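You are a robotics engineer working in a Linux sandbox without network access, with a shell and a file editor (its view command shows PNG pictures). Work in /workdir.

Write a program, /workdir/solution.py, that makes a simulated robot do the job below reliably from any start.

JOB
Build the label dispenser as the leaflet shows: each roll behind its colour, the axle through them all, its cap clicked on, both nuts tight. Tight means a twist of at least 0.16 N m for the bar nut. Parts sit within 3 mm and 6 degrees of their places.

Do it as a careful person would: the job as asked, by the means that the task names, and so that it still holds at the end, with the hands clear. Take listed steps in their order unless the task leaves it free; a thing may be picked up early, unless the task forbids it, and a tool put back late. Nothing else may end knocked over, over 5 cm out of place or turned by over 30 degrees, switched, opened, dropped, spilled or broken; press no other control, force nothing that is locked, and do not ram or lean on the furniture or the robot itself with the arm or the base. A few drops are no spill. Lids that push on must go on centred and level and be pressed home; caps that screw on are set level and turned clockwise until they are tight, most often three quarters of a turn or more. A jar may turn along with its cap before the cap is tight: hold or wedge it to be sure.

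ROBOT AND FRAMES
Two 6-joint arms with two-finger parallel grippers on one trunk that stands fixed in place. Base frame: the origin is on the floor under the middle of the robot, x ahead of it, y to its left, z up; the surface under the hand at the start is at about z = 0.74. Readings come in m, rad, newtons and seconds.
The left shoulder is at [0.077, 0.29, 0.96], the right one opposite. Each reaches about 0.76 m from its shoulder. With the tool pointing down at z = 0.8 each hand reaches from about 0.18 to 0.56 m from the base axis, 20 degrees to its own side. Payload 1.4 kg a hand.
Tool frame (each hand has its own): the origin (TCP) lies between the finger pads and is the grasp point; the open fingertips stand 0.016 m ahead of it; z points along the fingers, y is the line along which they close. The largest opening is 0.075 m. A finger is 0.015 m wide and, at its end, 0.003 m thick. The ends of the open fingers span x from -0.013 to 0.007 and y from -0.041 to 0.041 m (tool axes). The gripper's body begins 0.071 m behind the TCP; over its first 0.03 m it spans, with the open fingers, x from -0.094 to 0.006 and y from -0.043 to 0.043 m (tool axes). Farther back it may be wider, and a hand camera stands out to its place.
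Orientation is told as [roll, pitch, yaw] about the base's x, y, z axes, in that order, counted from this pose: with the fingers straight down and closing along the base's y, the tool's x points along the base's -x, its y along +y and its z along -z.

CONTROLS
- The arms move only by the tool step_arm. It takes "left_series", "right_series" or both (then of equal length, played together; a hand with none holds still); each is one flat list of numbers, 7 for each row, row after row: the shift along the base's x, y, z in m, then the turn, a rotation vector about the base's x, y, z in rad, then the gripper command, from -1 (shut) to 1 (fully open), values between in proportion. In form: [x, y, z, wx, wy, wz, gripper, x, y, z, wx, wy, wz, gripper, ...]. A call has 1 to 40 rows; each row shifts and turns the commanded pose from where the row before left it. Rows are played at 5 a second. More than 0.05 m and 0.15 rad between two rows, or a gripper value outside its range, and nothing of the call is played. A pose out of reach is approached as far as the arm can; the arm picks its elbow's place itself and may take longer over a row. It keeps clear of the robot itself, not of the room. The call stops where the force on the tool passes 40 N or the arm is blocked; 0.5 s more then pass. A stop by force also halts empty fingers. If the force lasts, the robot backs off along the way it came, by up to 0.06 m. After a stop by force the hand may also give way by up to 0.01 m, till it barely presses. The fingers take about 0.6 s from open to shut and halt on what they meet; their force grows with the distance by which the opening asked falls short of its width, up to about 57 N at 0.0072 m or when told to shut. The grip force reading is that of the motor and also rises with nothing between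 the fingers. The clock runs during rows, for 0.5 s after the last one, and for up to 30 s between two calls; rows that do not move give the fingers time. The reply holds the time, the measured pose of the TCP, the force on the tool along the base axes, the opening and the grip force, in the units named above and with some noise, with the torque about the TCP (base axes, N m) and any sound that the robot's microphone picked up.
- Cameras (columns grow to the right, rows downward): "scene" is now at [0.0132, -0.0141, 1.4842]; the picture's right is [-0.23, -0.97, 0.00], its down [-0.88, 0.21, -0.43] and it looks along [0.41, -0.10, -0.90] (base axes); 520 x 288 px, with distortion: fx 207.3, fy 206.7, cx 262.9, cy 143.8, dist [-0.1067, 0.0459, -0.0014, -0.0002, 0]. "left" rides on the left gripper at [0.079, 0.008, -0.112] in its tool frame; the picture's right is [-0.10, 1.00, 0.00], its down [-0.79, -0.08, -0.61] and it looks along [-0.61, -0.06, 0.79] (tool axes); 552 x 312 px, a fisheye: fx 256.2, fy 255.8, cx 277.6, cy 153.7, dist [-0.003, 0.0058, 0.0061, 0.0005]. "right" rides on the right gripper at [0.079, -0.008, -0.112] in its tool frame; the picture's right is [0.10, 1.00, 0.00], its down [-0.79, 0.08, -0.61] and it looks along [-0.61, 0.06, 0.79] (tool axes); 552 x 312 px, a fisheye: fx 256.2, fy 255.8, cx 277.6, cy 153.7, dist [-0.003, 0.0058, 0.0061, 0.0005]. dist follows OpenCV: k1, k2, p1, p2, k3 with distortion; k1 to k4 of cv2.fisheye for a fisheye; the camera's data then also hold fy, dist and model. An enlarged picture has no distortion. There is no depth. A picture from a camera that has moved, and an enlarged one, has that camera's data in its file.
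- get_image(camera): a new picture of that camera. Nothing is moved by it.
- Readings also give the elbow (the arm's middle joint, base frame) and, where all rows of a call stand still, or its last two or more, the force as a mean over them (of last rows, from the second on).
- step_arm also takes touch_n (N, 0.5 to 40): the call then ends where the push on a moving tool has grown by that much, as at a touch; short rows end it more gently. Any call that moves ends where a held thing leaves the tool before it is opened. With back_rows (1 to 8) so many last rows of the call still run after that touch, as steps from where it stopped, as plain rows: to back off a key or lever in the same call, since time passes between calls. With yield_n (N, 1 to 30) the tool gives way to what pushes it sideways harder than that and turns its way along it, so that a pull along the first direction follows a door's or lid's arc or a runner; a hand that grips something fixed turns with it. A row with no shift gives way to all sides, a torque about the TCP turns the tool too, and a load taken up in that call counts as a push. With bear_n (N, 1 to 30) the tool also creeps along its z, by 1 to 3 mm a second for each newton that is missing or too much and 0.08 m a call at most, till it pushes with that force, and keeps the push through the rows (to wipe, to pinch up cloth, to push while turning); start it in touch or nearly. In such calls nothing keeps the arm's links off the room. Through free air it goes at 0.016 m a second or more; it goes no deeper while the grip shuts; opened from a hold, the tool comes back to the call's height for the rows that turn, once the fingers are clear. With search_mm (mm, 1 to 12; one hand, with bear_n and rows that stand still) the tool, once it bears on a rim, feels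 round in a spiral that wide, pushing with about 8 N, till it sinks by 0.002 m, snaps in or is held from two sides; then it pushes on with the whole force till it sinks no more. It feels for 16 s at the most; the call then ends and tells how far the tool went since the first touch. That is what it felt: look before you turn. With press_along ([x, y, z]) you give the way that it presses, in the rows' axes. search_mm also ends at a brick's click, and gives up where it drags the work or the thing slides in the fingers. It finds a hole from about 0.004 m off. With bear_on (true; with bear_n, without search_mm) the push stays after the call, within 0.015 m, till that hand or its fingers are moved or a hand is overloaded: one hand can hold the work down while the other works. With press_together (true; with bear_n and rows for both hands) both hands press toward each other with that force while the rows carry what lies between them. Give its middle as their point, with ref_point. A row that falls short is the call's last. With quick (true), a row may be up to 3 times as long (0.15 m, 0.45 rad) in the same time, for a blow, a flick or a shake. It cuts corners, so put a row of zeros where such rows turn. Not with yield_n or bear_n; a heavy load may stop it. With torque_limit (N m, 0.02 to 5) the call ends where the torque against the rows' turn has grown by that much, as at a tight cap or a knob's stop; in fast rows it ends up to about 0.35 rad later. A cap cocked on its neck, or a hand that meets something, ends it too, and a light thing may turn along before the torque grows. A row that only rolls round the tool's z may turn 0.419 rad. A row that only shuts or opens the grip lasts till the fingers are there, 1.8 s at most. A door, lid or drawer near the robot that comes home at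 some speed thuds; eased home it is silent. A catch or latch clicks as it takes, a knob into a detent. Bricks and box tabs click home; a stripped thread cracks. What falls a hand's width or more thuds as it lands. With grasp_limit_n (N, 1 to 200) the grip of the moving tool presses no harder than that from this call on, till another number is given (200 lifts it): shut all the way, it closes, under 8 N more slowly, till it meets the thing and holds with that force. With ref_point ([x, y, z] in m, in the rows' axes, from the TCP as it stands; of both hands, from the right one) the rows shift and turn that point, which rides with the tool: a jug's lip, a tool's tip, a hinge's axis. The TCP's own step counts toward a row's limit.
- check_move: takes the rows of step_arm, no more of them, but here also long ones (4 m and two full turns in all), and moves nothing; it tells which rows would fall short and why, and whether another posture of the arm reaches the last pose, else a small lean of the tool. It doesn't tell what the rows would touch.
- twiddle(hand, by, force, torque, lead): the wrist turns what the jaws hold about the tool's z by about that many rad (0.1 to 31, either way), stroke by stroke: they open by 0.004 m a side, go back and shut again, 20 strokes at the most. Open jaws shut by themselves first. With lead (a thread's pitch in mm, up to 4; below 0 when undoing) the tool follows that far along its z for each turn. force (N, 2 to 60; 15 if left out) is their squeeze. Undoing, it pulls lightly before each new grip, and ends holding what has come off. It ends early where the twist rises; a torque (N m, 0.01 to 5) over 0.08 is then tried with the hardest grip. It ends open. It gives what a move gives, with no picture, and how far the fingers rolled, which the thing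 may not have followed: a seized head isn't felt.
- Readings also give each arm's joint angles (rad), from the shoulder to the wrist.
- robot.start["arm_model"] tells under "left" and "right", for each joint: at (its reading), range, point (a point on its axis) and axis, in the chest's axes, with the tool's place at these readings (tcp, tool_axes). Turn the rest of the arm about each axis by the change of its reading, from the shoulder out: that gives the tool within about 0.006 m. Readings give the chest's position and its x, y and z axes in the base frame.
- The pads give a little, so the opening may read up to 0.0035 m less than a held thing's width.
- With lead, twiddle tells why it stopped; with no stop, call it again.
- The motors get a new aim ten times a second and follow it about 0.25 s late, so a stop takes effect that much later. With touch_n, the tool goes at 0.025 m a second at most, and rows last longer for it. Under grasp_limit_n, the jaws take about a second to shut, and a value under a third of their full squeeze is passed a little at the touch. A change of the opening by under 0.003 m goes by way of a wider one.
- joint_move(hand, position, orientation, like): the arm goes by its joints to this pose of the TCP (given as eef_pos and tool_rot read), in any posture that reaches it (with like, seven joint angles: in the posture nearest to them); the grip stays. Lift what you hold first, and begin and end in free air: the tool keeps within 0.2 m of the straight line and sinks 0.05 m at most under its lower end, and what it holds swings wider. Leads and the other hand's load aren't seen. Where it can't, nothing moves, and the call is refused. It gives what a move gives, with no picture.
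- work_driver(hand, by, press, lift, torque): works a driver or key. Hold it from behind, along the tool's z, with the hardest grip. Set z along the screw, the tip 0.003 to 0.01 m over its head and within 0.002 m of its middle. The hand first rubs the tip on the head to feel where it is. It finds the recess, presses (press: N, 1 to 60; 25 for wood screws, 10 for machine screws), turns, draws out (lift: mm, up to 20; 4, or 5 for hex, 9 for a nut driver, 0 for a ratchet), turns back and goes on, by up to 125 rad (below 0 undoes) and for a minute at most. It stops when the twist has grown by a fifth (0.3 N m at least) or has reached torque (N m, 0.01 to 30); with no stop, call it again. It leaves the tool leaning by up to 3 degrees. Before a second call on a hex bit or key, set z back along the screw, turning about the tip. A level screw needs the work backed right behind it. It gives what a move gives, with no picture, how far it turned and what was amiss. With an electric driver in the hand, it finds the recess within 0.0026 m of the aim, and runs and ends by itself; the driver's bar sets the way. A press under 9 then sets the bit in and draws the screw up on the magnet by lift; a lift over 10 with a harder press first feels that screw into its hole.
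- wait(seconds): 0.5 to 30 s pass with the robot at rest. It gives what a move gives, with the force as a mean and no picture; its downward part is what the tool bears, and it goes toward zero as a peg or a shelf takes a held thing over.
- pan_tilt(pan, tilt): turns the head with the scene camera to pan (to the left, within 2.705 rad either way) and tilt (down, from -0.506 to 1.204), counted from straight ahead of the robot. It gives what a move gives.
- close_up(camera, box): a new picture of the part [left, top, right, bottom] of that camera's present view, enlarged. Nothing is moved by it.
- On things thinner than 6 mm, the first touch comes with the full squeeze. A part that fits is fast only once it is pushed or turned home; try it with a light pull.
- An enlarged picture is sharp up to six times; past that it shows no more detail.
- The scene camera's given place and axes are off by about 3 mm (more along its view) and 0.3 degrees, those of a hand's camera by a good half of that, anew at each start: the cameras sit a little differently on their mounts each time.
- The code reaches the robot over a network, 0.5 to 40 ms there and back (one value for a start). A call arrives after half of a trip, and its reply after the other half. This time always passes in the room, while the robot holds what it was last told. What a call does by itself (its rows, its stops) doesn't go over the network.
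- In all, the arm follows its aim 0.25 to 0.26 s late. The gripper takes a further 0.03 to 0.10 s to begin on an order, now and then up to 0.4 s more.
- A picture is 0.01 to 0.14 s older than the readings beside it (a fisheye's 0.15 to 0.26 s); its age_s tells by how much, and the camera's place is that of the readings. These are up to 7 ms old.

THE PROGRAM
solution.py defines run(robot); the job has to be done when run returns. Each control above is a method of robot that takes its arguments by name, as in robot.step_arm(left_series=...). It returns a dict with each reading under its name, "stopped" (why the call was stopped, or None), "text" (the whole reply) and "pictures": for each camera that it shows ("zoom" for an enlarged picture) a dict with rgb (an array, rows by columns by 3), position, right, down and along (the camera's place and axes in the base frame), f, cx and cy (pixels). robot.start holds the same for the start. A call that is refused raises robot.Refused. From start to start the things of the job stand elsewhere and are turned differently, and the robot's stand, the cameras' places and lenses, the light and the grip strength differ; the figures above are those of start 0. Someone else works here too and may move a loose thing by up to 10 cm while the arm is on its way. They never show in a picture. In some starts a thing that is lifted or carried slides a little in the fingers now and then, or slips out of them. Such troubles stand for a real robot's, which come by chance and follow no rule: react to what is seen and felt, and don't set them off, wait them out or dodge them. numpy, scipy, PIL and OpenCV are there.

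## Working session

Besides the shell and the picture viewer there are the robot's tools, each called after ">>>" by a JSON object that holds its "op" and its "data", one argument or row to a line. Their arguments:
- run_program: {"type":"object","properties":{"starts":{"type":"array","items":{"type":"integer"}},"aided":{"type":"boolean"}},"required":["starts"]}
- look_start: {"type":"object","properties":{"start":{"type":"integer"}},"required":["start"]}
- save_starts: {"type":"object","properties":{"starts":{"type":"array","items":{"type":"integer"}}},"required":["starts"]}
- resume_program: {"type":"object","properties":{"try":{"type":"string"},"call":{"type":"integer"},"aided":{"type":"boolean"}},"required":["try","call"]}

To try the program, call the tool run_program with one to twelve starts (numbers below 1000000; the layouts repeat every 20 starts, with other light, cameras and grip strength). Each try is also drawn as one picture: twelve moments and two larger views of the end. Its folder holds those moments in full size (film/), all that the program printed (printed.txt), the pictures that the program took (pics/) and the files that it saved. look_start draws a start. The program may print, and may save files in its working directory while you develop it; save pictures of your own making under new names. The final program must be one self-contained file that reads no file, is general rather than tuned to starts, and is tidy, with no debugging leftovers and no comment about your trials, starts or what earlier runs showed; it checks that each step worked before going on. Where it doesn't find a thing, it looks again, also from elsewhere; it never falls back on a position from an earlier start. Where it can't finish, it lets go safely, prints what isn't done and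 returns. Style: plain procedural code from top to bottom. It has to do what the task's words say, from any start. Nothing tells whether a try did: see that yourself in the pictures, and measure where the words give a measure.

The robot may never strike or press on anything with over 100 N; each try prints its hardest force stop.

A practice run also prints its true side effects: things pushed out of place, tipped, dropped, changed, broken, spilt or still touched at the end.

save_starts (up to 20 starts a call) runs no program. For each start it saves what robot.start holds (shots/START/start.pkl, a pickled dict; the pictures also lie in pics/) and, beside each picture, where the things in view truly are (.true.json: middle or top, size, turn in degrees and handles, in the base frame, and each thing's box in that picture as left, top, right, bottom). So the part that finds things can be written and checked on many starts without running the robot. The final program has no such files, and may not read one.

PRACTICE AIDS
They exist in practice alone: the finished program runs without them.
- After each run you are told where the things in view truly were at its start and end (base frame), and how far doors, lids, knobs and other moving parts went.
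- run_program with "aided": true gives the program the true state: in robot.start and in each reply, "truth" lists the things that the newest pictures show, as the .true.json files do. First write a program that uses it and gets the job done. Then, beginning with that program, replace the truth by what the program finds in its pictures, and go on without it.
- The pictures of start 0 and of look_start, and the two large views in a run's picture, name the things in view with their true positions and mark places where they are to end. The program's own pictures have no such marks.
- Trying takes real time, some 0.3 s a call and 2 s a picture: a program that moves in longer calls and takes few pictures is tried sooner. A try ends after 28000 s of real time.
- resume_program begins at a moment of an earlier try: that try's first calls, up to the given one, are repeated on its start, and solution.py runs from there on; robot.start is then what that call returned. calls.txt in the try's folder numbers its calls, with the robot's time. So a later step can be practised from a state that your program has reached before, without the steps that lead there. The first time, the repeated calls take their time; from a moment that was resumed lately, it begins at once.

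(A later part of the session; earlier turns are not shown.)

```bash
cd /workdir && cat src/f_search.py src/g_planning.py
```

```text
# ---------------------------------------------------------------- finding the parts

TABLE_HEIGHT = 0.745
WORKSPACE = (0.17, 0.69), (-0.64, 0.64)
ROLLS = [f"roll {number}" for number in range(1, 7)]
END_PLATES = ["end plate 1", "end plate 2"]
DIVIDERS = [f"divider {number}" for number in range(1, 6)]
NUTS = ["nut 1", "nut 2"]
KIT = {"bar": ["bar"], "roll": ROLLS, "cap": ["cap"], "nut": NUTS, "plate": DIVIDERS + END_PLATES, "axle": ["axle"]}
PARTS = [name for names in KIT.values() for name in names]

# Ways to rest: the height over the table and the tilt about the part's x. The first is as the kit is laid out.
RESTS = {"bar": [(0.016, 0), (0.006, 0)], "axle": [(0.019, 0), (0.0085, -0.033)],
         "plate": [(0.046, 0), (PLATE_HALF, np.pi / 2)],
         "roll": [(0.030, 0), (ROLL_RADIUS, 0), (ROLL_HALF, np.pi / 2)],
         "cap": [(CAP_HALF, 0), (0.012, np.pi / 2)],
         "nut": [(0, 0), (NUT_HEIGHT, np.pi), (0.012, np.pi / 2)]}
HEADINGS = {"bar": 72, "axle": 72, "plate": 24}


def colours(view, points):
    """Hue in degrees, saturation and brightness of a view at points of the room."""
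    pixels = project(view, apply(inverse(where(view["camera"])), points))
    column, row = np.moveaxis(np.clip(pixels.round(), 0, view["size"] - 1).astype(int), -1, 0)
    return np.moveaxis(view["hsv"][row, column], -1, 0)


def main_hue(hue, saturation, brightness):
    """The hue of the most vivid samples."""
    total = np.sum((saturation ** 2 * brightness) ** 3 * np.exp(1j * np.radians(hue)))
    return np.angle(total, deg=True) % 360


def hue_gap(first, second):
    return np.abs((first - second + 180) % 360 - 180)


def upper_points(kind, rotation):
    """Some points on those faces of a shape that look upward when it is turned this way."""
    points = []
    for corners, planes in zip(SHAPES[kind]["corners"], SHAPES[kind]["planes"]):
        for plane in planes[planes[:, :3] @ rotation[2] > 0.6]:
            face = corners[np.abs(corners @ plane[:3] + plane[3]) < 1e-5]
            points += [share * face + (1 - share) * face.mean(0) for share in (0.45, 0.75)]
    return np.random.default_rng(0).permutation(np.vstack(points))[:40]


def colour_scores(view, name, rotation, places):
    """For many places of a part, how much of its upper side has the part's own colour in a view."""
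    kind = FRAMES[name]["kind"]
    points = upper_points(kind, rotation)
    hue, saturation, brightness = colours(view, places[:, None] + points @ rotation.T)
    grey = (saturation < 0.24) & ((saturation < 0.12) | (hue_gap(hue, 125) > 45))
    if kind == "cap":
        right = (hue_gap(hue, 187) < 20) & (saturation > 0.4)
    elif kind == "nut":
        right = (hue_gap(hue, 40) < 20) & (saturation > 0.6)
    elif kind == "roll":
        gaps = hue_gap(np.arange(361)[:, None], np.array([FRAMES[roll]["hue"] for roll in ROLLS]))
        own = (gaps.argmin(1) == ROLLS.index(name)) & (gaps.min(1) < 25)
        right = own[hue.astype(int)] & (saturation > 0.45)
    elif kind == "axle":
        right = grey & ((brightness < 0.38) | (points[:, 1] > KNOB_LENGTH - AXLE_HALF))
    elif kind == "plate":
        right = grey & ((brightness < 0.5) == (name in END_PLATES))
    elif kind == "bar":
        right = grey
    else:
        right = saturation < 0.33
    return right.mean(1)


def read_labels(view):
    """Notes the colour of the label in front of each roll's place, from left to right."""
    patch = box((BASE_FRONT,), np.linspace(-0.011, 0.011, 23), np.linspace(-0.02, -0.003, 12))
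    hues = [main_hue(*colours(view, apply(where("base"), patch + (2.5 - index) * SLOT_PITCH * Y)))
            for index in range(len(ROLLS))]
    for name, hue in zip(ROLLS, hues):
        FRAMES[name]["hue"] = hue
    return min(hue_gap(*pair) for pair in itertools.combinations(hues, 2)) > 10


def outline_scores(view, name, rotation, places, tolerance):
    """For many places of a part, how much of its outline has an edge within the tolerance."""
    camera = where(view["camera"])
    distance = np.linalg.norm(places.mean(0) - camera[:3, 3])
    cells = np.round(places[:, :2] / (distance / 5)) @ (1, 1000)
    scores = np.zeros(len(places))
    for cell in np.unique(cells):
        middle = places[cells == cell].mean(0)
        points, _, normals = visible_edges(view, name, {view["camera"]: camera, name: pose(middle, rotation)})
        if len(points) > 20:
            some = ROBOT["random"].permutation(len(points))[:80]
            pixels = project(view, apply(inverse(camera), places[cells == cell, None] + points[some] - middle))
            misses = np.square(nearest_edges(view, pixels, normals[some])).sum(2)
            scores[cells == cell] = np.mean(1 / (1 + misses / (tolerance * view["f"] / distance) ** 2), axis=1)
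    return scores


def sightings(view, name, area, rests, step):
    """Scores and likely poses of a part in an area (xs, ys), given the (height, rotation) it may rest in."""
    grid = np.stack(np.meshgrid(*[np.arange(*limits, step) for limits in area]), -1)
    ground = np.c_[grid.reshape(-1, 2), np.full(grid[..., 0].size, rests[0][0])]
    robot = {other: place for other, place in all_poses(BELIEF["mean"]).items()
             if other.startswith((*HANDS, "scene"))}
    clear = inside(view, project(view, apply(inverse(where(view["camera"])), ground)))
    clear[clear] = unhidden(view["camera"], ground[clear], robot)
    found = []
    for height, rotation in rests:
        places, scores = ground * (1, 1, 0) + height * Z, np.zeros(len(ground))
        scores[clear] = 0.25 * colour_scores(view, name, rotation, places[clear])
        likely = scores > 0.08
        if likely.any():
            scores[likely] += outline_scores(view, name, rotation, places[likely], 0.7 * step)
            peaks = scores == cv2.dilate(scores.reshape(grid.shape[:2]), np.ones((7, 7))).ravel()
            found += [(scores[k], pose(places[k], rotation)) for k in np.flatnonzero(peaks & (scores > 0.5))]
    return found


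def pokes(kind, other_kind, relative, margin):
    """Whether a point of one shape, posed on another shape, lies in that one."""
    points = apply(relative, SHAPES[kind]["points"])
    return any(((points @ planes[:, :3].T + planes[:, 3]).max(1) < margin).any()
               for planes in SHAPES[other_kind]["planes"])


def obstacles(name):
    """Kind and pose of all known things but the named one."""
    return [(entry["kind"], where(other)) for other, entry in FRAMES.items()
            if other != name and entry["kind"] in OBSTACLES and not entry["lost"]]


def is_taken(name, place, things):
    """Whether the core of a part at a pose would lie in one of the things."""
    core = place @ np.diag([0.7, 0.7, 0.7, 1])
    return any(pokes(FRAMES[name]["kind"], kind, inverse(other) @ core, 0.002) for kind, other in things)


def confirm(view, name, candidates, spread, least):
    """Of the best (score, pose) candidates, fits a part at the one where outline and colour match best."""
    fitted, things = [], obstacles(name)
    ranked = [place for _, place in sorted(candidates, key=lambda entry: -entry[0])[:200]]
    for candidate in itertools.islice((place for place in ranked if not is_taken(name, place, things)), 10):
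        set_frame(name, "room", candidate, spread)
        before = dict(BELIEF)
        if fit(name, [view], least) and not is_taken(name, where(name), things):
            colour = colour_scores(view, name, where(name)[:3, :3], where(name)[None, :3, 3])[0]
            fitted.append(((colour > 0.45) * (colour + FRAMES[name]["share"]), where(name)))
        BELIEF.update(before)
    score, best = max(fitted, key=lambda entry: entry[0], default=(0, pose()))
    set_frame(name, "room", best, spread)
    FRAMES[name]["lost"] = not (score and fit(name, [view], least))
    return not FRAMES[name]["lost"]


def locate_base(view):
    rests = [(TABLE_HEIGHT + BASE_HEIGHT, turn(yaw * Z)) for yaw in np.arange(-10, 11) * 0.05]
    candidates = sightings(view, "base", ((0.25, 0.55), (-0.3, 0.3)), rests, 0.005)
    return confirm(view, "base", candidates, [0.005, 0.005, 0.01, 1e-4, 1e-4, 0.03], 0.85)


def locate(view, name, anyhow=False):
    """Searches a view for a part that rests as the kit is laid out, or else anyhow on the table or base."""
    kind, base = FRAMES[name]["kind"], where("base")
    supports = [(base[2, 3] - BASE_HEIGHT, WORKSPACE)]
    if anyhow:
        corners = corners_of("base")[:, :2]
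        supports.append((base[2, 3], np.c_[corners.min(0), corners.max(0)]))
    candidates = []
    for level, area in supports:
        rests = []
        for height, tilt in RESTS[kind] if anyhow else RESTS[kind][:1]:
            same_all_round = kind in ("nut", "cap") and tilt != np.pi / 2 or kind == "roll" and tilt
            count = 1 if same_all_round else HEADINGS.get(kind, 16) if anyhow else 1 + (kind == "axle")
            rests += [(level + height, base[:3, :3] @ spin[:3, :3] @ turn(tilt * X)) for spin in spins(Z, count)]
        candidates += sightings(view, name, area, rests, 0.0025)
    return confirm(view, name, candidates, [0.003, 0.003, 0.002, 0.01, 0.01, 0.08 if anyhow else 0.01], 0.5)


# ---------------------------------------------------------------- choosing grips

TRAVEL_HEIGHT = 0.075   # of the lowest carried point, over the base's top
CLEARANCE = 0.016       # by which the fingers open wider than a part
PARK = {"left": pose((0.25, 0.48, 0.97), downward()), "right": pose((0.25, -0.48, 0.97), downward())}
OTHER = {"left": "right", "right": "left"}


def tip_at(point, rotation):
    """The tool pose that has the middle of the fingertips at a point."""
    return pose(point - rotation @ (FINGER_TIP * Z), rotation)


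SYMMETRIES = {"bar": spins(Z, 2), "plate": spins(Z, 2), "nut": spins(Z, 24), "cap": spins(Z, 24),
              "axle": spins(Y, 24), "roll": spins(Y, 24)}

# Turns of a part that the closing fingers bring about or put right by themselves.
LEEWAY = {"bar": [pose(rotation=turn(angle * Y)) for angle in (-0.2, -0.1, 0, 0.1, 0.2)]}

# Ways to grip: the cost, the tool's pose in the part's axes and the width between the fingers.
GRIPS = {
    "bar": [(10 * abs(y), tip_at((0, y, 0.005 * abs(pitch) - 0.003), downward(np.pi / 2, pitch)), 0.016)
            for y in (0, -0.03, 0.03) for pitch in (0, -0.3, 0.3, -0.6, 0.5)],
    "plate": [(0, pose((0, 0, 0.016), downward(0, pitch)), 2 * PLATE_HALF) for pitch in np.arange(-4, 3) * 0.2],
    "roll": [(abs(pitch + 0.3), side @ tip_at((0, -0.0065 - 0.018 * pitch, -0.009), downward(np.pi / 2, pitch)),
              2 * ROLL_RADIUS) for side in spins(Z, 2) for pitch in (-0.15, -0.3, -0.45, -0.6)],
    "nut": [(0, tip_at((0, 0, 0.0064), downward(0, pitch)), 0.024) for pitch in (0, -0.25, -0.5)],
    "cap": [(0, tip_at((-0.006 * pitch, 0, 0.005 * abs(pitch) - 0.007), downward(0, pitch)), 0.024)
            for pitch in (0, -0.4, -0.75, 0.6)],
    "axle": [(0, pose((0, -0.04, 0.007), downward(yaw, pitch)), 0.01)
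             for yaw in (-np.pi / 2, np.pi / 2) for pitch in (-0.7, -0.5, -0.25, 0, 0.25)]}


def hand_solids(hand, tool, opening):
    """Kind and pose of the fingers, body and camera of a hand, with the margin that each needs."""
    fingers = [(f"finger {side}", tool @ pose(side * opening / 2 * Y), 0.001) for side in (-1, 1)]
    return fingers + [("hand", tool, 0.008), ("camera", tool @ FRAMES[hand + " camera"]["local"], 0.008)]


def collides(hand, tool, opening, name):
    """Whether a hand would touch the table or anything but the named part, at a pose or just over it."""
    table, things = where("base")[2, 3] - BASE_HEIGHT, obstacles(name)
    for lift in (0, 0.015, 0.035):
        for kind, place, margin in hand_solids(hand, shifted(tool, lift * Z), opening):
            points = apply(place, SHAPES[kind]["points"])
            if points[:, 2].min() < table + (0.023 if kind in ("hand", "camera") else margin):
                return True
            for other_kind, other_place in things:
                relative = inverse(other_place) @ place
                if pokes(kind, other_kind, relative, margin) or pokes(other_kind, kind, inverse(relative), margin):
                    return True
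    return False


def room_for(hand, goal):
    """The least room that a joint has left, at a pose and over it."""
    room = reading_for(hand, goal)[2]
    return room if room < 0 else min(room, reading_for(hand, shifted(goal, 0.09 * Z))[2])


def easiest(hand, options, is_free=lambda goal: True):
    """Of (cost, tool pose, choice), the cost and choice of one that is cheap and well within reach."""
    best = np.inf, None
    for cost, goal, choice in sorted(options, key=lambda option: option[0]):
        if cost >= best[0]:
            break
        room = room_for(hand, goal)
        cost += 3 * max(0.45 - room, 0)
        if room > 0.1 and cost < best[0] and is_free(goal):
            best = cost, choice
    return best


def hold_at(hand, name, places, grip, opening, like, onward=0.0):
    """The cost and the best of the equivalent poses of a part, for a grip of a hand."""
    def is_free(tool):
        pushed = shifted(tool, onward * where("base")[:3, 1])
        return not collides(hand, tool, opening, name) and (not onward or room_for(hand, pushed) > 0.1)

    options = []
    for place, symmetry in itertools.product(places, SYMMETRIES[FRAMES[name]["kind"]]):
        tool = place @ symmetry @ grip
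        tilt = angle_between(tool[:3, 2], -Z)
        if tilt < 1.2:
            swing = np.linalg.norm(difference(tool, like)[3:])
            options.append((tilt ** 2 + 0.2 * swing, tool, place @ symmetry))
    return easiest(hand, options, is_free)


def plan_carry(name, start, end, grips, hands=HANDS, onward=0.0):
    """The best way for one hand to take a part from one pose to another, and onward along the slots."""
    best = {"cost": np.inf}
    starts = [start @ leeway for leeway in LEEWAY.get(FRAMES[name]["kind"], [pose()])]
    for hand, (cost, grip, width) in itertools.product(hands, grips):
        more, first = hold_at(hand, name, starts, grip, width + CLEARANCE / 2, PARK[hand])
        if cost + more < best["cost"]:
            rest, last = hold_at(hand, name, [end], grip, width, first @ grip, onward)
            if cost + more + rest < best["cost"]:
                best = {"cost": cost + more + rest, "hand": hand, "grip": grip, "width": width,
                        "start": first, "end": inverse(where("base")) @ last}
    return best


def plan_route(name, seat, relays, grips, hands, onward):
    """The best way to a seat of the base, or to a relay where the part can be gripped anew."""
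    base = where("base")
    best = plan_carry(name, where(name), base @ seat, grips, hands, onward)
    least = best["cost"]
    for relay in relays:
        if least < 2.5:
            break
        rest = plan_carry(name, base @ relay, base @ seat, grips, hands, onward)["cost"]
        if rest + 1 < least:
            first = plan_carry(name, where(name), base @ relay, GRIPS[FRAMES[name]["kind"]])
            if first["cost"] + rest + 1 < least:
                best, least = {**first, "relay": True}, first["cost"] + rest + 1
    if least == np.inf:
        raise Trouble(f"no hand can take the {name} to its place")
    return best
```

```bash
cd /workdir && cat src/h_handling.py src/k_job.py
```

```text
# ---------------------------------------------------------------- travelling and looking

def hang(hand, rotation):
    """How far the hand, with what it holds, reaches below its tool point when turned this way."""
    names = [name for name, entry in FRAMES.items() if entry["parent"] == hand]
    points = apply(inverse(where(hand)), np.vstack([corners_of(name) for name in names]))
    return -(points @ rotation[2]).min()


def lifted(hand, goal):
    """The pose over a goal in which the hand clears everything on the table."""
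    height = where("base")[2, 3] + TRAVEL_HEIGHT + hang(hand, goal[:3, :3])
    return shifted(goal, max(height - goal[2, 3], 0) * Z)


def rise(hand):
    height = lifted(hand, where(hand))[2, 3] - where(hand)[2, 3]
    if height > 0.005:
        shift_hand(hand, height * Z, 0.015)


def travel(hand, goal):
    """Takes the hand up and across to the travelling height over a goal, the other one out of the way."""
    other = OTHER[hand]
    rise(hand)
    way = np.linspace(where(hand)[:3, 3], lifted(hand, goal)[:3, 3], 10)
    if not ARMS[other]["holds"] and np.linalg.norm(way - where(other)[:3, 3], axis=1).min() < 0.24:
        rise(other)
        move(other, PARK[other], 0.035)
    move(hand, lifted(hand, goal), 0.025 if ARMS[hand]["holds"] else 0.035)


def viewpoint(hand, target, distance, heading, slope):
    """A pose within reach from which the hand's camera sees a point, about in the direction given."""
    mount, options = FRAMES[hand + " camera"]["local"], []
    for swing, steeper in itertools.product(np.arange(-5, 6) * 0.3, (0, -0.25, 0.25)):
        direction = turn((heading + swing) * Z) @ turn((slope + steeper) * Y) @ X
        for yaw, aside in itertools.product(np.arange(-4, 5) * 0.4, (0, -0.5, 0.5)):
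            sight = downward(yaw) @ mount[:3, :3] @ (aside, -0.28, 1)
            lean = shortest_turn(sight, direction)
            rotation = turn(lean) @ downward(yaw)
            goal = pose(target - distance * direction - rotation @ mount[:3, 3], rotation)
            options.append((abs(swing) + abs(steeper) + 0.5 * abs(aside) + 0.7 * lean @ lean, goal, goal))
    goal = easiest(hand, options, lambda goal: not collides(hand, lifted(hand, goal), MAX_OPENING, None))[1]
    if goal is None:
        raise Trouble(f"the {hand} camera cannot be brought into place")
    return lifted(hand, goal)


def observe(camera, *names, near=None, margin=0.012):
    """Takes one enlarged picture and fits parts to it; tells whether the first of them was found."""
    view = look(camera, corners_of(names[0]) if near is None else near, margin)
    return [fit(name, [view]) for name in names][0]


def park():
    """Takes the empty hands out of the way."""
    for hand in HANDS:
        if not ARMS[hand]["holds"] and np.linalg.norm(difference(PARK[hand], where(hand))[:3]) > 0.05:
            travel(hand, PARK[hand])


def calibrate(hand):
    """Finds the arm's errors by looking at the base, and the camera's by looking at the fingers."""
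    found = 0
    for heading, distance in ((0, 0.29), (1.2, 0.24), (-1.2, 0.24), (0.5, 0.33), (-0.5, 0.33), (0, 0.24)):
        if found < 3:
            travel(hand, viewpoint(hand, where("base")[:3, 3], distance, heading, 1.1))
            found += fit("base", [look(hand, corners_of("base"), 0.012 if found else 0.04)], 0.85)
    if found < 2:
        raise Trouble(f"the {hand} camera does not find the base")
    tips = apply(where(hand), box((0,), (-0.045, 0.045), (-0.03, 0.016)))
    observe(hand, hand + " finger -1", hand + " finger 1", near=tips, margin=0.004)


def turn_head(point):
    """Aims the scene camera at a point."""
    x, y, z = point - where("scene camera")[:3, 3]
    tilt = min(np.arctan2(-z, np.hypot(x, y)), 1.2)
    note_readings(ROBOT["robot"].pan_tilt(pan=float(np.arctan2(y, x)), tilt=float(tilt)))
    picture = ROBOT["robot"].get_image(camera="scene")["pictures"]["scene"]
    set_frame("scene camera", "room", camera_pose(picture), SCENE_CAMERA_ERROR)


def survey():
    """Finds the base, reads its labels, finds the parts and calibrates both arms."""
    set_frame("base", "room", pose(TABLE_HEIGHT * Z), np.zeros(6), "base")
    for kind, names in KIT.items():
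        for name in names:
            set_frame(name, "room", pose(), np.zeros(6), kind)
            FRAMES[name]["lost"] = True
    park()
    for aim in (None, (0.4, 0, TABLE_HEIGHT), (0.45, 0.2, TABLE_HEIGHT), (0.45, -0.2, TABLE_HEIGHT)):
        if aim:
            turn_head(aim)
        view = overview(box(*WORKSPACE, (TABLE_HEIGHT, TABLE_HEIGHT + 0.075)))
        if locate_base(view):
            break
    else:
        set_frame("base", "room", pose(TABLE_HEIGHT * Z), np.zeros(6))
        raise Trouble("the base is not to be seen")
    set_frame("leaflet", "base", pose(), np.zeros(6), "leaflet")
    legible = read_labels(view)
    for name in PARTS:
        if legible or name not in ROLLS:
            locate(view, name)
    for hand in HANDS:
        calibrate(hand)
        if not legible:
            travel(hand, viewpoint(hand, apply(where("base"), BASE_FRONT * X), 0.22, 0, 0.9))
            legible = read_labels(look(hand, corners_of("base")))
    if not legible:
        raise Trouble("the labels on the base cannot be read")


def search_views(last):
    """Views of the table: from the head, then from the hands' cameras, first at where a part was last."""
    park()
    yield overview(box(*WORKSPACE, (TABLE_HEIGHT, TABLE_HEIGHT + 0.075)))
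    base = where("base")[:3, 3]
    spots = [last * (1, 1, 0) + base[2] * Z] + [base + (0.05, y, 0) for y in (0.35, 0, -0.35)]
    for spot, heading in itertools.product(spots, (0.8, -0.8)):
        hand = "left" if spot[1] + 0.01 * heading > base[1] else "right"
        if not ARMS[hand]["holds"] and np.linalg.norm(spot - base) < 0.7:
            travel(hand, viewpoint(hand, spot, 0.3, heading, 1.2))
            yield look(hand, spot, 0.13)


def find(name, seats):
    """Searches for a lost part: where it was and at the seats it might have dropped into, then all over."""
    likely = [(1, where(name))] + [(0, where("base") @ seat) for seat in seats]
    for view in search_views(where(name)[:3, 3]):
        if (confirm(view, name, likely, [0.003, 0.003, 0.003, 0.04, 0.04, 0.04], 0.7)
                or locate(view, name, anyhow=True)):
            return
    raise Trouble(f"the {name} is nowhere to be seen")


def watch(hand):
    """Brings an idle hand's camera to its own side of the base, to look along the row of slots."""
    goal = viewpoint(hand, apply(where("base"), 0.04 * Z), 0.43, 1.5 if hand == "right" else -1.5, 0.45)
    if np.linalg.norm(difference(goal, where(hand))[:3]) > 0.02:
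        ARMS[hand]["opening"] = MAX_OPENING
        travel(hand, goal)
        observe(hand, "base", margin=0.005)


def steer(hand, goal, check, tolerance, tries=4):
    """Looks and corrects till the tool is at the pose that goal() gives; returns the miss."""
    for attempt in range(tries + 1):
        check()
        error = difference(goal(), where(hand))
        miss = max(np.linalg.norm(error[:2]), abs(error[2]) / 2, 0.04 * np.linalg.norm(error[3:]))
        if miss < tolerance or attempt == tries:
            return miss
        nudge(hand, goal())


# ---------------------------------------------------------------- picking and placing

def take(name, plan):
    """Grips a part as planned."""
    hand = plan["hand"]
    symmetry = inverse(where(name)) @ plan["start"]

    def over(height):
        return shifted(where(name) @ symmetry @ plan["grip"], height * Z)

    def check():
        if not observe(hand, name):
            FRAMES[name]["lost"] = True
            raise Trouble(f"the {name} is not where it was")

    ARMS[hand]["opening"] = min(plan["width"] + CLEARANCE, MAX_OPENING)
    travel(hand, over(0))
    loosen(name, [0.002, 0.002, 0.0005, 0.01, 0.01, 0.03])
    check()
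    move(hand, over(0.03), 0.02)
    steer(hand, lambda: over(0.03), check, 0.003)
    nudge(hand, over(0), 0.01)
    steer(hand, lambda: over(0), lambda: observe(hand, name), 0.0015, 2)
    set_frame(name, "room", where(name) @ symmetry, np.zeros(6))
    ARMS[hand].update(plan=plan, picked=where(hand))
    grasp(hand, name, plan["width"])


def tool_for(hand, seat, height=0.0):
    """The tool pose that puts the held part at a height over a seat on the base."""
    return where("base") @ shifted(seat, height * Z) @ where(hand, ARMS[hand]["holds"])


def allow_slide(hand, shift):
    """Allows for the held part having slid and turned between the pads."""
    name = ARMS[hand]["holds"]
    across, closing, along, point = where(hand, name)[:3].T
    modes = shift * np.array([np.r_[across, 0, 0, 0], np.r_[along, 0, 0, 0],
                              40 * np.r_[np.cross(point, closing), closing]])
    BELIEF["cov"][np.ix_(FRAMES[name]["states"], FRAMES[name]["states"])] += modes.T @ modes


def fit_held(hand, views, slide):
    """Finds the held part in the views, allowing for more and more of a slide."""
    name = ARMS[hand]["holds"]
    for shift, least in ((slide, 0.6), (0.004, 0.6), (0.008, 0.5)):
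        allow_slide(hand, shift)
        if fit(name, views, least):
            return
    raise Trouble(f"the {name} is not seen between the fingers")


def check_hold(hand, seat, thorough=False):
    """Finds the seat and the held part anew; in doubt, with the cameras of both hands."""
    name = ARMS[hand]["holds"]
    around = apply(where("base"), seat[:3, 3] * (1, 1, 0) + box((-0.07, 0.045), (-0.05, 0.05), (0,)))
    view = look(hand, np.vstack([around, corners_of(name)]), 0.003)
    fit("base", [view])
    if thorough or not fit(name, [view], 0.65):
        fit_held(hand, [view, look(OTHER[hand], corners_of(name), 0.015)], 0.003)


def height_over(name, seat):
    return where(name, "base")[2, 3] - seat[2, 3]


def feel_along(hand, direction, distance, give, step=0.004):
    """Moves till the hand lags its command by the give; tells the lag, or 0 if the way was free."""
    ends = [reading_for(hand, shifted(where(hand), length * direction))[0] for length in (0, 0.02)]
    direction = unit(ends[1][:3, 3] - ends[0][:3, 3])
    start, lag = ARMS[hand]["read"][:3, 3], 0.0
    while lag < give:
        before = ARMS[hand]["read"][:3, 3]
        if (before - start) @ direction > distance - 0.001:
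            return 0.0
        length = min(step, distance - (before - start) @ direction + 0.002)
        shift_hand(hand, length * direction, 0.003)
        lag = max(0.0, 0.9 * lag + length - (ARMS[hand]["read"][:3, 3] - before) @ direction)
    return lag


def place(hand, seat, entry):
    """Sets the held part on a seat of the base, steering it in from the height of the entry."""
    name = ARMS[hand]["holds"]
    travel(hand, tool_for(hand, seat))
    watch(OTHER[hand])
    for aside in (0, 0, 0.001, -0.001):
        aim = shifted(seat, aside * Y)
        check_hold(hand, seat, thorough=True)
        move(hand, tool_for(hand, aim, entry + 0.007), 0.02)
        steer(hand, lambda: tool_for(hand, aim, entry + 0.003), lambda: check_hold(hand, seat), 0.0008, 3)
        lag = 0.0
        if entry > 0.03:
            lag = feel_along(hand, -Z, entry - 0.02, 0.0055, 0.006)
            if not lag:
                steer(hand, lambda: tool_for(hand, aim, 0.02), lambda: check_hold(hand, seat), 0.0015, 1)
        lag = lag or feel_along(hand, -Z, height_over(name, seat) + 0.006, 0.0055)
        check_hold(hand, seat)
        if height_over(name, seat) < 0.004:
            shift_hand(hand, max(lag - 0.002, 0) * Z)
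            return
        shift_hand(hand, (entry + 0.025 - height_over(name, seat) + lag) * Z)
    raise Trouble(f"the {name} does not go into its seat")


# ---------------------------------------------------------------- the whole job

def withdraw():
    """After trouble: frees the hands from the dispenser and lifts them, with any loose part that they hold."""
    along = where("base")[:3, 1]
    for hand, arm in ARMS.items():
        if arm["holds"] == "cap" and np.linalg.norm(where("cap", "base")[:3, 3] - CAP_SEAT[:3, 3]) < 0.022:
            shift_hand(hand, 0.025 * along, 0.005)
        elif arm["holds"] == "axle" and is_threaded() and axle_at() > SLOTS[-1][1, 3] - 0.01:
            let_go(hand)
        elif arm["holds"] == "axle" and is_threaded():
            shift_hand(hand, (SLOTS[-1][1, 3] - AXLE_HALF - 0.015 - axle_at()) * along, 0.005)
        elif not arm["holds"] and arm["opening"] == 0:
            set_opening(hand, arm["gap"] + 0.012)
        rise(hand)


def persist(step, *details):
    """Does a step; after trouble it withdraws and tries again."""
    for tries_left in range(4, -1, -1):
        try:
            if tries_left < 4:
                withdraw()
            return step(*details)
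        except (Trouble, ROBOT["robot"].Refused) as trouble:
            if not tries_left:
                raise
            print(f"Trying again: {trouble}.")


def nearest_first(names):
    """Sorts like parts by their distance from the base, so that the outer ones need not travel far."""
    return sorted(names, key=lambda name: np.linalg.norm(where(name, "base")[:3, 3]))


def steps():
    """The leaflet's steps in their order: what each is called, its function and its details."""
    plates = zip(nearest_first(END_PLATES) + nearest_first(DIVIDERS), [SLOTS[k] for k in (6, 0, 5, 4, 3, 2, 1)])
    return ([("guide bar", put_in, "bar", BAR_SEAT)]
            + [(hand + " nut", screw_on, name, hand) for name, hand in zip(nearest_first(NUTS), HANDS)]
            + [(name, put_in, name, slot, SLOTS) for name, slot in plates]
            + [(name, put_in, name, cradle, CRADLES) for name, cradle in zip(ROLLS, CRADLES)]
            + [("axle", push_axle_home), ("cap", click_cap)])


def stand_down():
    """Sets down whatever a hand still holds, where it was picked up, and parks the hands."""
    withdraw()
    for hand, arm in ARMS.items():
        if arm["holds"]:
            travel(hand, arm["picked"])
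            feel_along(hand, -Z, where(hand)[2, 3] - arm["picked"][2, 3] + 0.005, 0.004, 0.008)
            let_go(hand)
            rise(hand)
    park()


def run(robot):
    set_up(robot)
    to_do = [("the whole job",)]
    try:
        survey()
        to_do = steps()
        while to_do:
            persist(*to_do[0][1:])
            to_do.pop(0)
    except (Trouble, robot.Refused) as trouble:
        print(f"Giving up: {trouble}.")
    try:
        stand_down()
    except (Trouble, robot.Refused) as trouble:
        print(f"The hands are not parked: {trouble}.")
    print("Not done: " + ", ".join(step[0] for step in to_do) + "." if to_do else "The dispenser is built.")
```

```bash
cd /workdir && cat src/j_assembly.py src/dev.py
```

```text
# ---------------------------------------------------------------- the steps of the leaflet

BAR_TOP = WASHER_HEIGHT + BAR_HEIGHT
BAR_SEAT = pose((STUD_X, 0, BAR_TOP - BAR_HEIGHT / 2))
STUDS = {"left": pose((STUD_X, STUD_Y, BAR_TOP)), "right": pose((STUD_X, -STUD_Y, BAR_TOP))}
SLOTS = [pose((0, index * SLOT_PITCH, AXLE_HEIGHT)) for index in range(3, -4, -1)]
CRADLES = [shifted(slot, -SLOT_PITCH / 2 * Y) for slot in SLOTS[:-1]]
AXLE_PLAY = 0.003
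AXLE_SEAT = shifted(SLOTS[-1], (AXLE_HALF - KNOB_LENGTH - PLATE_HALF - AXLE_PLAY / 2) * Y)
CAP_SEAT = shifted(AXLE_SEAT, (AXLE_HALF - 0.002) * Y) @ ALONG_Y
ENTRY = {"bar": STUD_HEIGHT - WASHER_HEIGHT, "nut": 0.003, "plate": SLOT_DEPTH, "cap": 0.002,
         "roll": PLATE_RADIUS + ROLL_RADIUS}
KNOB_GRIP = tip_at((0, KNOB_LENGTH - AXLE_HALF - 0.009, -0.004), downward(np.pi / 2, -0.75))
FIRST_FEED = 0.135   # how far the axle is fed in before the hand moves to its knob
NUT_START = 0.0065   # height over the bar at which a nut rests on the stud's thread
NUT_GRIP_FORCE, NUT_TORQUE = 42, 0.2


def free(seats):
    """The seats that no part takes up."""
    places = [where(name, "base")[:3, 3] for name in PARTS if name not in ("bar", "axle") and not FRAMES[name]["lost"]]
    return [seat for seat in seats if np.linalg.norm(np.array(places) - seat[:3, 3], axis=1).min() > 0.012]


def leave(hand):
    """Lets the held part go, lifts the hand and looks where the part has come to rest."""
    name = ARMS[hand]["holds"]
    let_go(hand)
    rise(hand)
    view = look(hand, corners_of(name), 0.04)
    fit("base", [view])
    if not fit(name, [view]):
        FRAMES[name]["lost"] = True
        raise Trouble(f"the {name} is not where it was put")


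def fetch(name, seat, relays=(), grips=None, hands=HANDS, onward=0.0):
    """Picks a part up with a grip that suits its seat; tells the hand and the seat as it is to be taken."""
    kind = FRAMES[name]["kind"]
    for _ in range(3):
        if FRAMES[name]["parent"] not in HANDS:
            take(name, plan_route(name, seat, free(relays), grips or GRIPS[kind], hands, onward))
        hand = FRAMES[name]["parent"]
        plan = ARMS[hand]["plan"]
        rise(hand)
        if "relay" not in plan:
            return hand, plan["end"]
        place(hand, plan["end"], ENTRY[kind])
        leave(hand)
    raise Trouble(f"the {name} gets no nearer to its place")


def sits(name, seat, tolerance=0.003):
    """Whether a part rests at a seat, with its axis the right way."""
    if FRAMES[name]["lost"] or FRAMES[name]["parent"] in HANDS:
        return False
    now, axis = where(name, "base"), 2 if FRAMES[name]["kind"] in ("nut", "cap") else 1
    along = abs(now[:3, axis] @ seat[:3, axis]) > np.cos(np.radians(6))
    return along and np.linalg.norm(now[:3, 3] - seat[:3, 3]) < tolerance


def put_in(name, seat, relays=()):
    """Sets the bar, a plate or a roll in its place."""
    kind = FRAMES[name]["kind"]
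    if FRAMES[name]["lost"]:
        find(name, free([seat, *relays]))
    if not sits(name, seat, 0.002):
        hand, end = fetch(name, seat, relays)
        place(hand, end, ENTRY[kind])
        if kind == "roll":
            steer(hand, lambda: tool_for(hand, end, 0.001), lambda: check_hold(hand, end, True), 0.0006, 3)
        leave(hand)
    if not sits(name, seat, 0.003):
        raise Trouble(f"the {name} does not sit right")
    set_frame(name, "base", seat, [0.0005, 0.001, 0.0005, 0.02, 0.005, 0.01])


def over_stud(hand, yaw, height, grip=GRIPS["nut"][0][1]):
    """The tool pose that holds a nut over the stud of a hand's side."""
    return where("base") @ STUDS[hand] @ pose(height * Z, turn(yaw * Z)) @ grip


def check_nut(name, hand):
    view = look(hand, apply(where("base"), STUDS[hand][:3, 3]), 0.06)
    fit("base", [view])
    if not fit(name, [view]):
        FRAMES[name]["lost"] = True
        raise Trouble(f"the {name} has left its stud")


def start_nut(name, hand, yaw):
    """Leaves a hand gripping a nut that is on the stud of its side."""
    stud = STUDS[hand]
    relays = [shifted(stud, (y - stud[1, 3]) * Y) for y in (0, 0.04, -0.04, 0.08, -0.08)]
    if FRAMES[name]["lost"]:
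        find(name, [shifted(stud, height * Z) for height in (0, NUT_START)] + free(relays))
    if sits(name, shifted(stud, NUT_START / 2 * Z), NUT_START):
        start = where("base") @ stud @ pose(height_over(name, stud) * Z, turn(yaw * Z))
        take(name, {"hand": hand, "grip": GRIPS["nut"][0][1], "width": 0.024, "start": start})
    else:
        fetch(name, shifted(stud, NUT_START * Z), relays, GRIPS["nut"][:1], [hand])
        place(hand, stud @ pose(NUT_START * Z, turn(yaw * Z)), ENTRY["nut"])


def screw_on(name, hand):
    """Turns a nut clockwise onto the stud of a hand's side, stroke by stroke, till it is tight."""
    yaws = np.array([yaw for yaw in np.arange(3, -3, -0.13) if reading_for(hand, over_stud(hand, yaw, 0))[2] > 0.2])
    if len(yaws) < 10:
        raise Trouble(f"the {hand} hand cannot turn the {name}")
    start_nut(name, hand, yaws[2])
    stroke, grip, height = yaws[2:], where(hand, name), min(height_over(name, STUDS[hand]), NUT_START)
    release(hand, "base")
    free_twists = []
    for _ in range(30):
        heights = height + (stroke - stroke[0]) / (2 * np.pi) * NUT_PITCH
        way = [over_stud(hand, yaw, level, grip) for yaw, level in zip(stroke, heights)]
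        stopped = follow(hand, way[:-2], torque_limit=NUT_TORQUE, grasp_limit_n=NUT_GRIP_FORCE)
        now = np.argmin([np.linalg.norm(difference(tool, where(hand))[3:]) for tool in way[:-2]])
        if stopped and height < 0.0025:
            follow(hand, way[now:now + 3], settle=3)
        twist = ROBOT["last"][hand + "_moment"][2]
        if not stopped:
            free_twists.append(twist)
        set_opening(hand, 0.036)
        set_frame(name, "base", shifted(STUDS[hand], heights[now] * Z), [0.0003, 0.0003, 0.001, 0.02, 0.02, 0.001])
        check_nut(name, hand)
        height = height_over(name, STUDS[hand])
        log("STROKE", stopped, twist, height, pm(inverse(STUDS[hand]) @ where(name, "base")))
        if stopped and height < 0.0015 and twist - np.median(free_twists or [0.05]) > NUT_TORQUE:
            rise(hand)
            return
        back = [over_stud(hand, yaw, height) for yaw in yaws[yaws >= stroke[now]][::-1]]
        nudge(hand, back[0])
        follow(hand, back)
        steer(hand, lambda: over_stud(hand, yaws[0], height), lambda: check_nut(name, hand), 0.001, 2)
        set_opening(hand, 0, grasp_limit_n=NUT_GRIP_FORCE)
        stroke, grip = yaws, GRIPS["nut"][0][1]
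    raise Trouble(f"the {name} does not get tight")


def check_end(hand, cameras, slide):
    """Finds anew the base's end on a hand's side, and the axle or cap that the hand holds there."""
    name, side = ARMS[hand]["holds"], 1 if hand == "left" else -1
    end = box((BASE_FRONT, BASE_BACK), (side * 0.09, side * BASE_HALF), (0,))
    part = apply(where(name), [(0, -AXLE_HALF, 0), (0, 0, 0)]) if name == "axle" else corners_of(name)
    views = [look(camera, np.vstack([apply(where("base"), end), part])) for camera in cameras]
    for camera, view in zip(cameras, views):
        if camera in HANDS:
            fit("base", [view])
    fit_held(hand, views, slide)


def check_axle(second="scene"):
    check_end("right", ("right", second), 0.0005)


def check_cap():
    check_end("left", ("left", "scene"), 0.001)


def axle_at():
    """How far the axle's middle is to the left of the base's."""
    return where("axle", "base")[1, 3]


def in_line(y):
    """The axle's pose when it lies along the plates' holes with its middle at y."""
    rotation = where("axle", "base")[:3, :3]
    return pose((0, y, AXLE_HEIGHT), turn(shortest_turn(rotation[:, 1], Y)) @ rotation)


def feed_axle(end):
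    """Slides the held axle on to a place, keeping the hand in line so that the axle does not bind."""
    along = where("base")[:3, 1]
    for _ in range(12):
        tr()
        if axle_at() > end - 0.0012:
            return True
        distance = min(end - axle_at(), 0.034)
        nudge("right", tool_for("right", in_line(axle_at())))
        lag = feel_along("right", along, distance, 0.007, 0.007)
        if lag:
            shift_hand("right", -(lag + 0.008) * along)
        check_axle()
    return False


def start_axle():
    """Feeds the axle in from the right by its shaft, till it rests in the plates by itself."""
    before = shifted(SLOTS[-1], -(AXLE_HALF + 0.008) * Y)
    seat = fetch("axle", before, hands=["right"], onward=FIRST_FEED)[1]
    travel("right", tool_for("right", seat))
    travel("left", viewpoint("left", apply(where("base"), (0, -0.15, AXLE_HEIGHT)), 0.33, -0.5, 0.5))
    observe("left", "base")
    check_end("right", ("right", "left"), 0.003)
    move("right", tool_for("right", shifted(seat, -0.008 * Y), 0.004), 0.02)
    steer("right", lambda: tool_for("right", seat), lambda: check_axle("left"), 0.001)
    travel("left", PARK["left"])
    if not feed_axle(before[1, 3] + FIRST_FEED):
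        raise Trouble("the axle does not slide through")
    let_go("right")
    rise("right")


def is_threaded():
    """Whether the axle's tip is in the plates."""
    x, y, z = apply(where("axle", "base"), AXLE_HALF * Y)
    return not FRAMES["axle"]["lost"] and np.hypot(x, z - AXLE_HEIGHT) < 0.008 and y > SLOTS[-1][1, 3] - 0.004


def push_axle_home():
    """Takes the axle through all plates and rolls; the right hand stays on its knob."""
    if FRAMES["axle"]["lost"]:
        find("axle", [pose((0, y, AXLE_HEIGHT)) for y in np.arange(-0.13, 0.005, 0.01)])
    if not is_threaded():
        start_axle()
    set_frame("axle", "base", pose((0, axle_at(), AXLE_HEIGHT)), [0.001, 0.002, 0.001, 0.01, 0, 0.01])
    start = hold_at("right", "axle", [where("axle")], KNOB_GRIP, 0.03, PARK["right"], AXLE_SEAT[1, 3] - axle_at())[1]
    if start is None:
        raise Trouble("the right hand does not reach the axle's knob")
    take("axle", {"hand": "right", "grip": KNOB_GRIP, "width": 0.024, "start": start})
    check_axle()
    if not feed_axle(AXLE_SEAT[1, 3] + AXLE_PLAY / 2):
        raise Trouble("the axle does not slide home")


def press_cap(distance):
    """Moves the cap onto the axle's tip, then presses with both hands till it clicks; tells whether it did."""
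    along = where("base")[:3, 1]
    ROBOT["heard"], presses = "", 0
    feel_along("left", -along, distance, 0.003, 0.003)
    while "snap" not in ROBOT["heard"] and presses < 8:
        shift_hand("right", 0.001 * along)
        shift_hand("left", -0.0015 * along)
        presses += 1
    if presses:
        shift_hand("left", 0.00075 * presses * along)
        shift_hand("right", -0.001 * presses * along)
        shift_hand("left", 0.00075 * presses * along)
    return "snap" in ROBOT["heard"] and "pop" not in ROBOT["heard"]


def click_cap():
    """Clicks the cap onto the axle's tip while the right hand holds the knob, then centres the axle."""
    if FRAMES["cap"]["lost"]:
        find("cap", [CAP_SEAT])
    if not ARMS["right"]["holds"]:
        push_axle_home()
    before = shifted(fetch("cap", CAP_SEAT, hands=["left"])[1], 0.022 * Y)
    travel("left", tool_for("left", before))
    check_end("left", ("left", "scene"), 0.003)
    move("left", tool_for("left", shifted(before, 0.006 * Y), 0.004), 0.02)
    steer("left", lambda: tool_for("left", before), check_cap, 0.001)
    if not press_cap(0.025):
        raise Trouble("the cap does not click on")
    leave("left")
    tr()
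    for _ in range(3):
        miss = CAP_SEAT[1, 3] - where("cap", "base")[1, 3]
        if abs(miss) > 0.0008:
            shift_hand("right", np.clip(miss, -0.003, 0.003) * where("base")[:3, 1])
            loosen("cap", [0.0005, 0.0005, 0.002, 0.01, 0.01, 0])
            observe("left", "cap", margin=0.04)
    let_go("right")
    rise("right")
    if "pop" in ROBOT["heard"] or not observe("left", "cap", margin=0.04) or not sits("cap", CAP_SEAT, 0.004):
        FRAMES["cap"]["lost"] = True
        raise Trouble("the cap has not stayed on")
# ---- development hooks
import time as _time, pickle as _pickle, os as _os
np.set_printoptions(precision=2, suppress=True, linewidth=200)
_LOG = open('log.txt', 'w')
_T0 = _time.time()
_N = {'calls': 0, 'fit': 0}
def log(*a):
    print(*a, file=_LOG, flush=True)
def mm(v):
    v = np.asarray(v, float)
    return np.r_[v[:3] * 1e3, np.degrees(v[3:])].round(2)
def pm(T):
    return mm(difference(T, pose()))
class _Counted:
    def __init__(s, robot): s._r = robot; s.start = robot.start; s.Refused = robot.Refused
    def __getattr__(s, k):
        f = getattr(s._r, k)
        def g(**kw):
            r = f(**kw); _N['calls'] += 1
            if 'truth' in r: ROBOT['truth'] = r['truth']
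            if k not in ('close_up', 'get_image'):
                h = kw.get('hand') or ('left' if 'left_series' in kw else 'right')
                extra = [l for l in r['text'].split('\n') if not l.startswith(('t:', 'left_', 'right_', 'chest', 'head pan', 'left joints', 'right joints'))]
                n = len(kw.get(h + '_series', [])) // 7
                tot = np.reshape(kw.get(h + '_series', [0] * 7), (-1, 7)).sum(0)
                log(f"#{_N['calls']} t={r.get('t')} {k} {h} n={n} d={mm(tot[:6])}", {a: b for a, b in kw.items() if 'series' not in a and a != 'hand'} or '', 'p', r.get(h + '_eef_pos'), 'F', r.get(h + '_wrist_force'), 'M', r.get(h + '_moment'), 'gap', r.get(h + '_finger_gap'), ' | '.join(extra))
            return r
        return g
_set_up = set_up
def set_up(robot):
    _set_up(_Counted(robot))
_fit = fit
def overlay(view, name, poses, col, im):
    px = expected_edges(view, name, poses)[0]
    for u, v in px: cv2.circle(im, (int(u * 16), int(v * 16)), 14, col, -1, cv2.LINE_AA, 4)
    return im
def fit(name, views, *a, **k):
    before = all_poses(BELIEF['mean']); FRAMES[name].pop('match', None); t0 = _time.time()
    ok = _fit(name, views, *a, **k)
    after = all_poses(BELIEF['mean']); _N['fit'] += 1
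    m = FRAMES[name].get('match', {})
    c = views[0]['camera']
    d = difference(before[c] @ inverse(after[c]) @ after[name], before[name])
    log(f"   fit{_N['fit']} {name} {[v['camera'][0] for v in views]} {'ok' if ok else 'FAIL'}", ' '.join(f'{b:.3g}' for b in m.values()), 'moved', mm(d).round(1))
    _os.makedirs('fits', exist_ok=True)
    for i, v in enumerate(views):
        im = np.ascontiguousarray(v['rgb'][..., ::-1])
        overlay(v, name, after, (0, 255, 0) if ok else (0, 0, 255), im)
        cv2.imwrite(f"fits/{_N['fit']:04d}_{i}.jpg", im)
    return ok
def snap(tag):
    ROBOT['ncalls'] = _N['calls']
    _pickle.dump(({k: v for k, v in ROBOT.items() if k != 'robot'}, ARMS, FRAMES, BELIEF), open(f'snap_{tag}.pkl', 'wb'))
    log('SNAP', tag, 'call', _N['calls'], 'wall', round(_time.time() - _T0), 'cpu', round(_time.process_time()))
def restore(robot, path):
    a, b, c, d = _pickle.load(open(path, 'rb'))
    for t, v in ((ROBOT, a), (ARMS, b), (FRAMES, c), (BELIEF, d)):
        t.clear(); t.update(v)
    ROBOT['robot'] = _Counted(robot)
    for e in FRAMES.values(): e.setdefault('lost', False)
    _N['calls'] = ROBOT.get('ncalls', 0)
def truth_parts(robot):
    T = robot.start['truth']
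    bar = [t for t in T if t['name'] == 'guide bar'][0]['centre']
    O = np.array([bar[0] - 0.137, bar[1], 0.771])
    set_frame('base', 'room', pose(O), [0.003, 0.003, 0.003, 1e-4, 1e-4, 0.01], 'base')
    n = 0
    for t in sorted(T, key=lambda t: t['centre'][1]):
        c = np.array(t['centre']) - O; s = [0.002, 0.002, 0.001, 0.01, 0.01, 0.01]
        if t['name'] in ('divider', 'end plate'):
            n += 1; set_frame(f'plate {n}', 'base', pose(c + 0.008 * Z), s, 'plate'); FRAMES[f'plate {n}']['dark'] = t['name'] == 'end plate'
        elif 'roll' in t['name']: set_frame(t['name'].split()[0] + ' roll', 'base', pose(c), s, 'roll')
        else:
            k = {'axle': 'axle', 'guide bar': 'bar', 'axle cap': 'cap'}[t['name']]; set_frame(k, 'base', pose(c), s, k)


KEEP = []
def keepv(tag, v):
    KEEP.append((tag, {k: v[k] for k in ('rgb', 'f', 'centre', 'camera')}, all_poses(BELIEF['mean']), {h: ARMS[h]['gap'] for h in HANDS}))
    _pickle.dump(KEEP, open('keep.pkl', 'wb'))


_nudge = nudge
def nudge(hand, goal, *a, **k):
    return _nudge(hand, goal, *a, **k)
def _wrap(fn):
    def g(*a, **k):
        t = _time.time()
        def sh(x): return pm(x) if isinstance(x, np.ndarray) and x.shape == (4, 4) else x if isinstance(x, (str, float, int)) else '.'
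        log('>>', fn.__name__, *[sh(x) for x in a])
        r = fn(*a, **k)
        if fn.__name__ == 'plan_route': log('   plan', r['hand'], round(r['cost'], 2), 'relay' in r, 'from', pm(r['start'] @ r['grip'] @ pose(rotation=TOOL_DOWN)), 'to', pm(where('base') @ r['end'] @ r['grip'] @ pose(rotation=TOOL_DOWN)), round(_time.time() - t, 1))
        if fn.__name__ in ('feel_along', 'steer'): log('  ', fn.__name__, '->', round(r * 1e3, 2))
        return r
    return g
for _f in ('plan_route', 'take', 'feed_axle', 'place', 'feel_along', 'steer', 'leave', 'put_in', 'screw_on', 'watch', 'find', 'withdraw', 'stand_down', 'start_axle', 'push_axle_home', 'click_cap', 'press_cap', 'calibrate', 'survey'):
    if _f in globals(): globals()[_f] = _wrap(globals()[_f])
_check_hold = check_hold
def check_hold(hand, seat, *a, **k):
    _check_hold(hand, seat, *a, **k)
    log('      at', mm(difference(where(ARMS[hand]['holds'], 'base'), seat)))
_sits = sits
def sits(name, seat, *a):
    r = _sits(name, seat, *a); log('   sits', name, r, mm(difference(where(name, 'base'), seat))); return r

def tr(pic=True):
    if 'truth' not in ROBOT and 'truth' not in ROBOT['robot'].start: return
    if pic: ROBOT['robot'].get_image(camera='scene')
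    T = ROBOT['truth']; y0 = ROBOT.get('y0', 0.0)
    def row(sel, off):
        out = []
        for t in sorted(T, key=lambda t: -t['centre'][1]):
            if sel(t['name']):
                y = (t['centre'][1] - y0) * 1e3
                out.append(f"{(y - off + 17) % 34 - 17:+.0f}/{(t['centre'][2] * 1e3) % 100:.0f}/{t['tilt']}")
        return ' '.join(out)
    log('   TRUE plates', row(lambda n: n in ('divider', 'end plate'), 0), ' rolls', row(lambda n: 'roll' in n, 17), [(t['name'], t['centre'], t['tilt']) for t in T if 'axle' in t['name']])
    if 'axle' in FRAMES: log('      est axle', pm(where('axle', 'base')))


_persist = persist
def persist(step, *a):
    r = _persist(step, *a)
    ROBOT['nstep'] = ROBOT.get('nstep', 0) + 1
    snap(f"s{ROBOT['nstep']}")
    return r
_survey = survey
def survey():
    T = ROBOT['robot'].start.get('truth')
    _survey()
    ROBOT['y0'] = round(where('base')[1, 3] / 0.05) * 0.05
    log('BASE', pm(where('base')))
    for n in PARTS: log('PART', n, FRAMES[n]['lost'], pm(where(n, 'base')))
    snap('s0')
_print = print
def print(*a, **k):
    if 'file' not in k: _print('PRINT', *a, file=_LOG, flush=True)
    _print(*a, **k)
def resume(robot, path):
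    restore(robot, path)
    to_do = ROBOT['steps'][ROBOT.get('nstep', 0):]
    return [(s[0], globals()[s[1]], *s[2:]) for s in to_do]
_steps = steps
def steps():
    r = _steps()
    names = {id(v): k for k, v in globals().items() if not k.startswith('_')}
    ROBOT['steps'] = [(s[0], names[id(s[1])], *s[2:]) for s in r]
    snap('s0')
    return r
```

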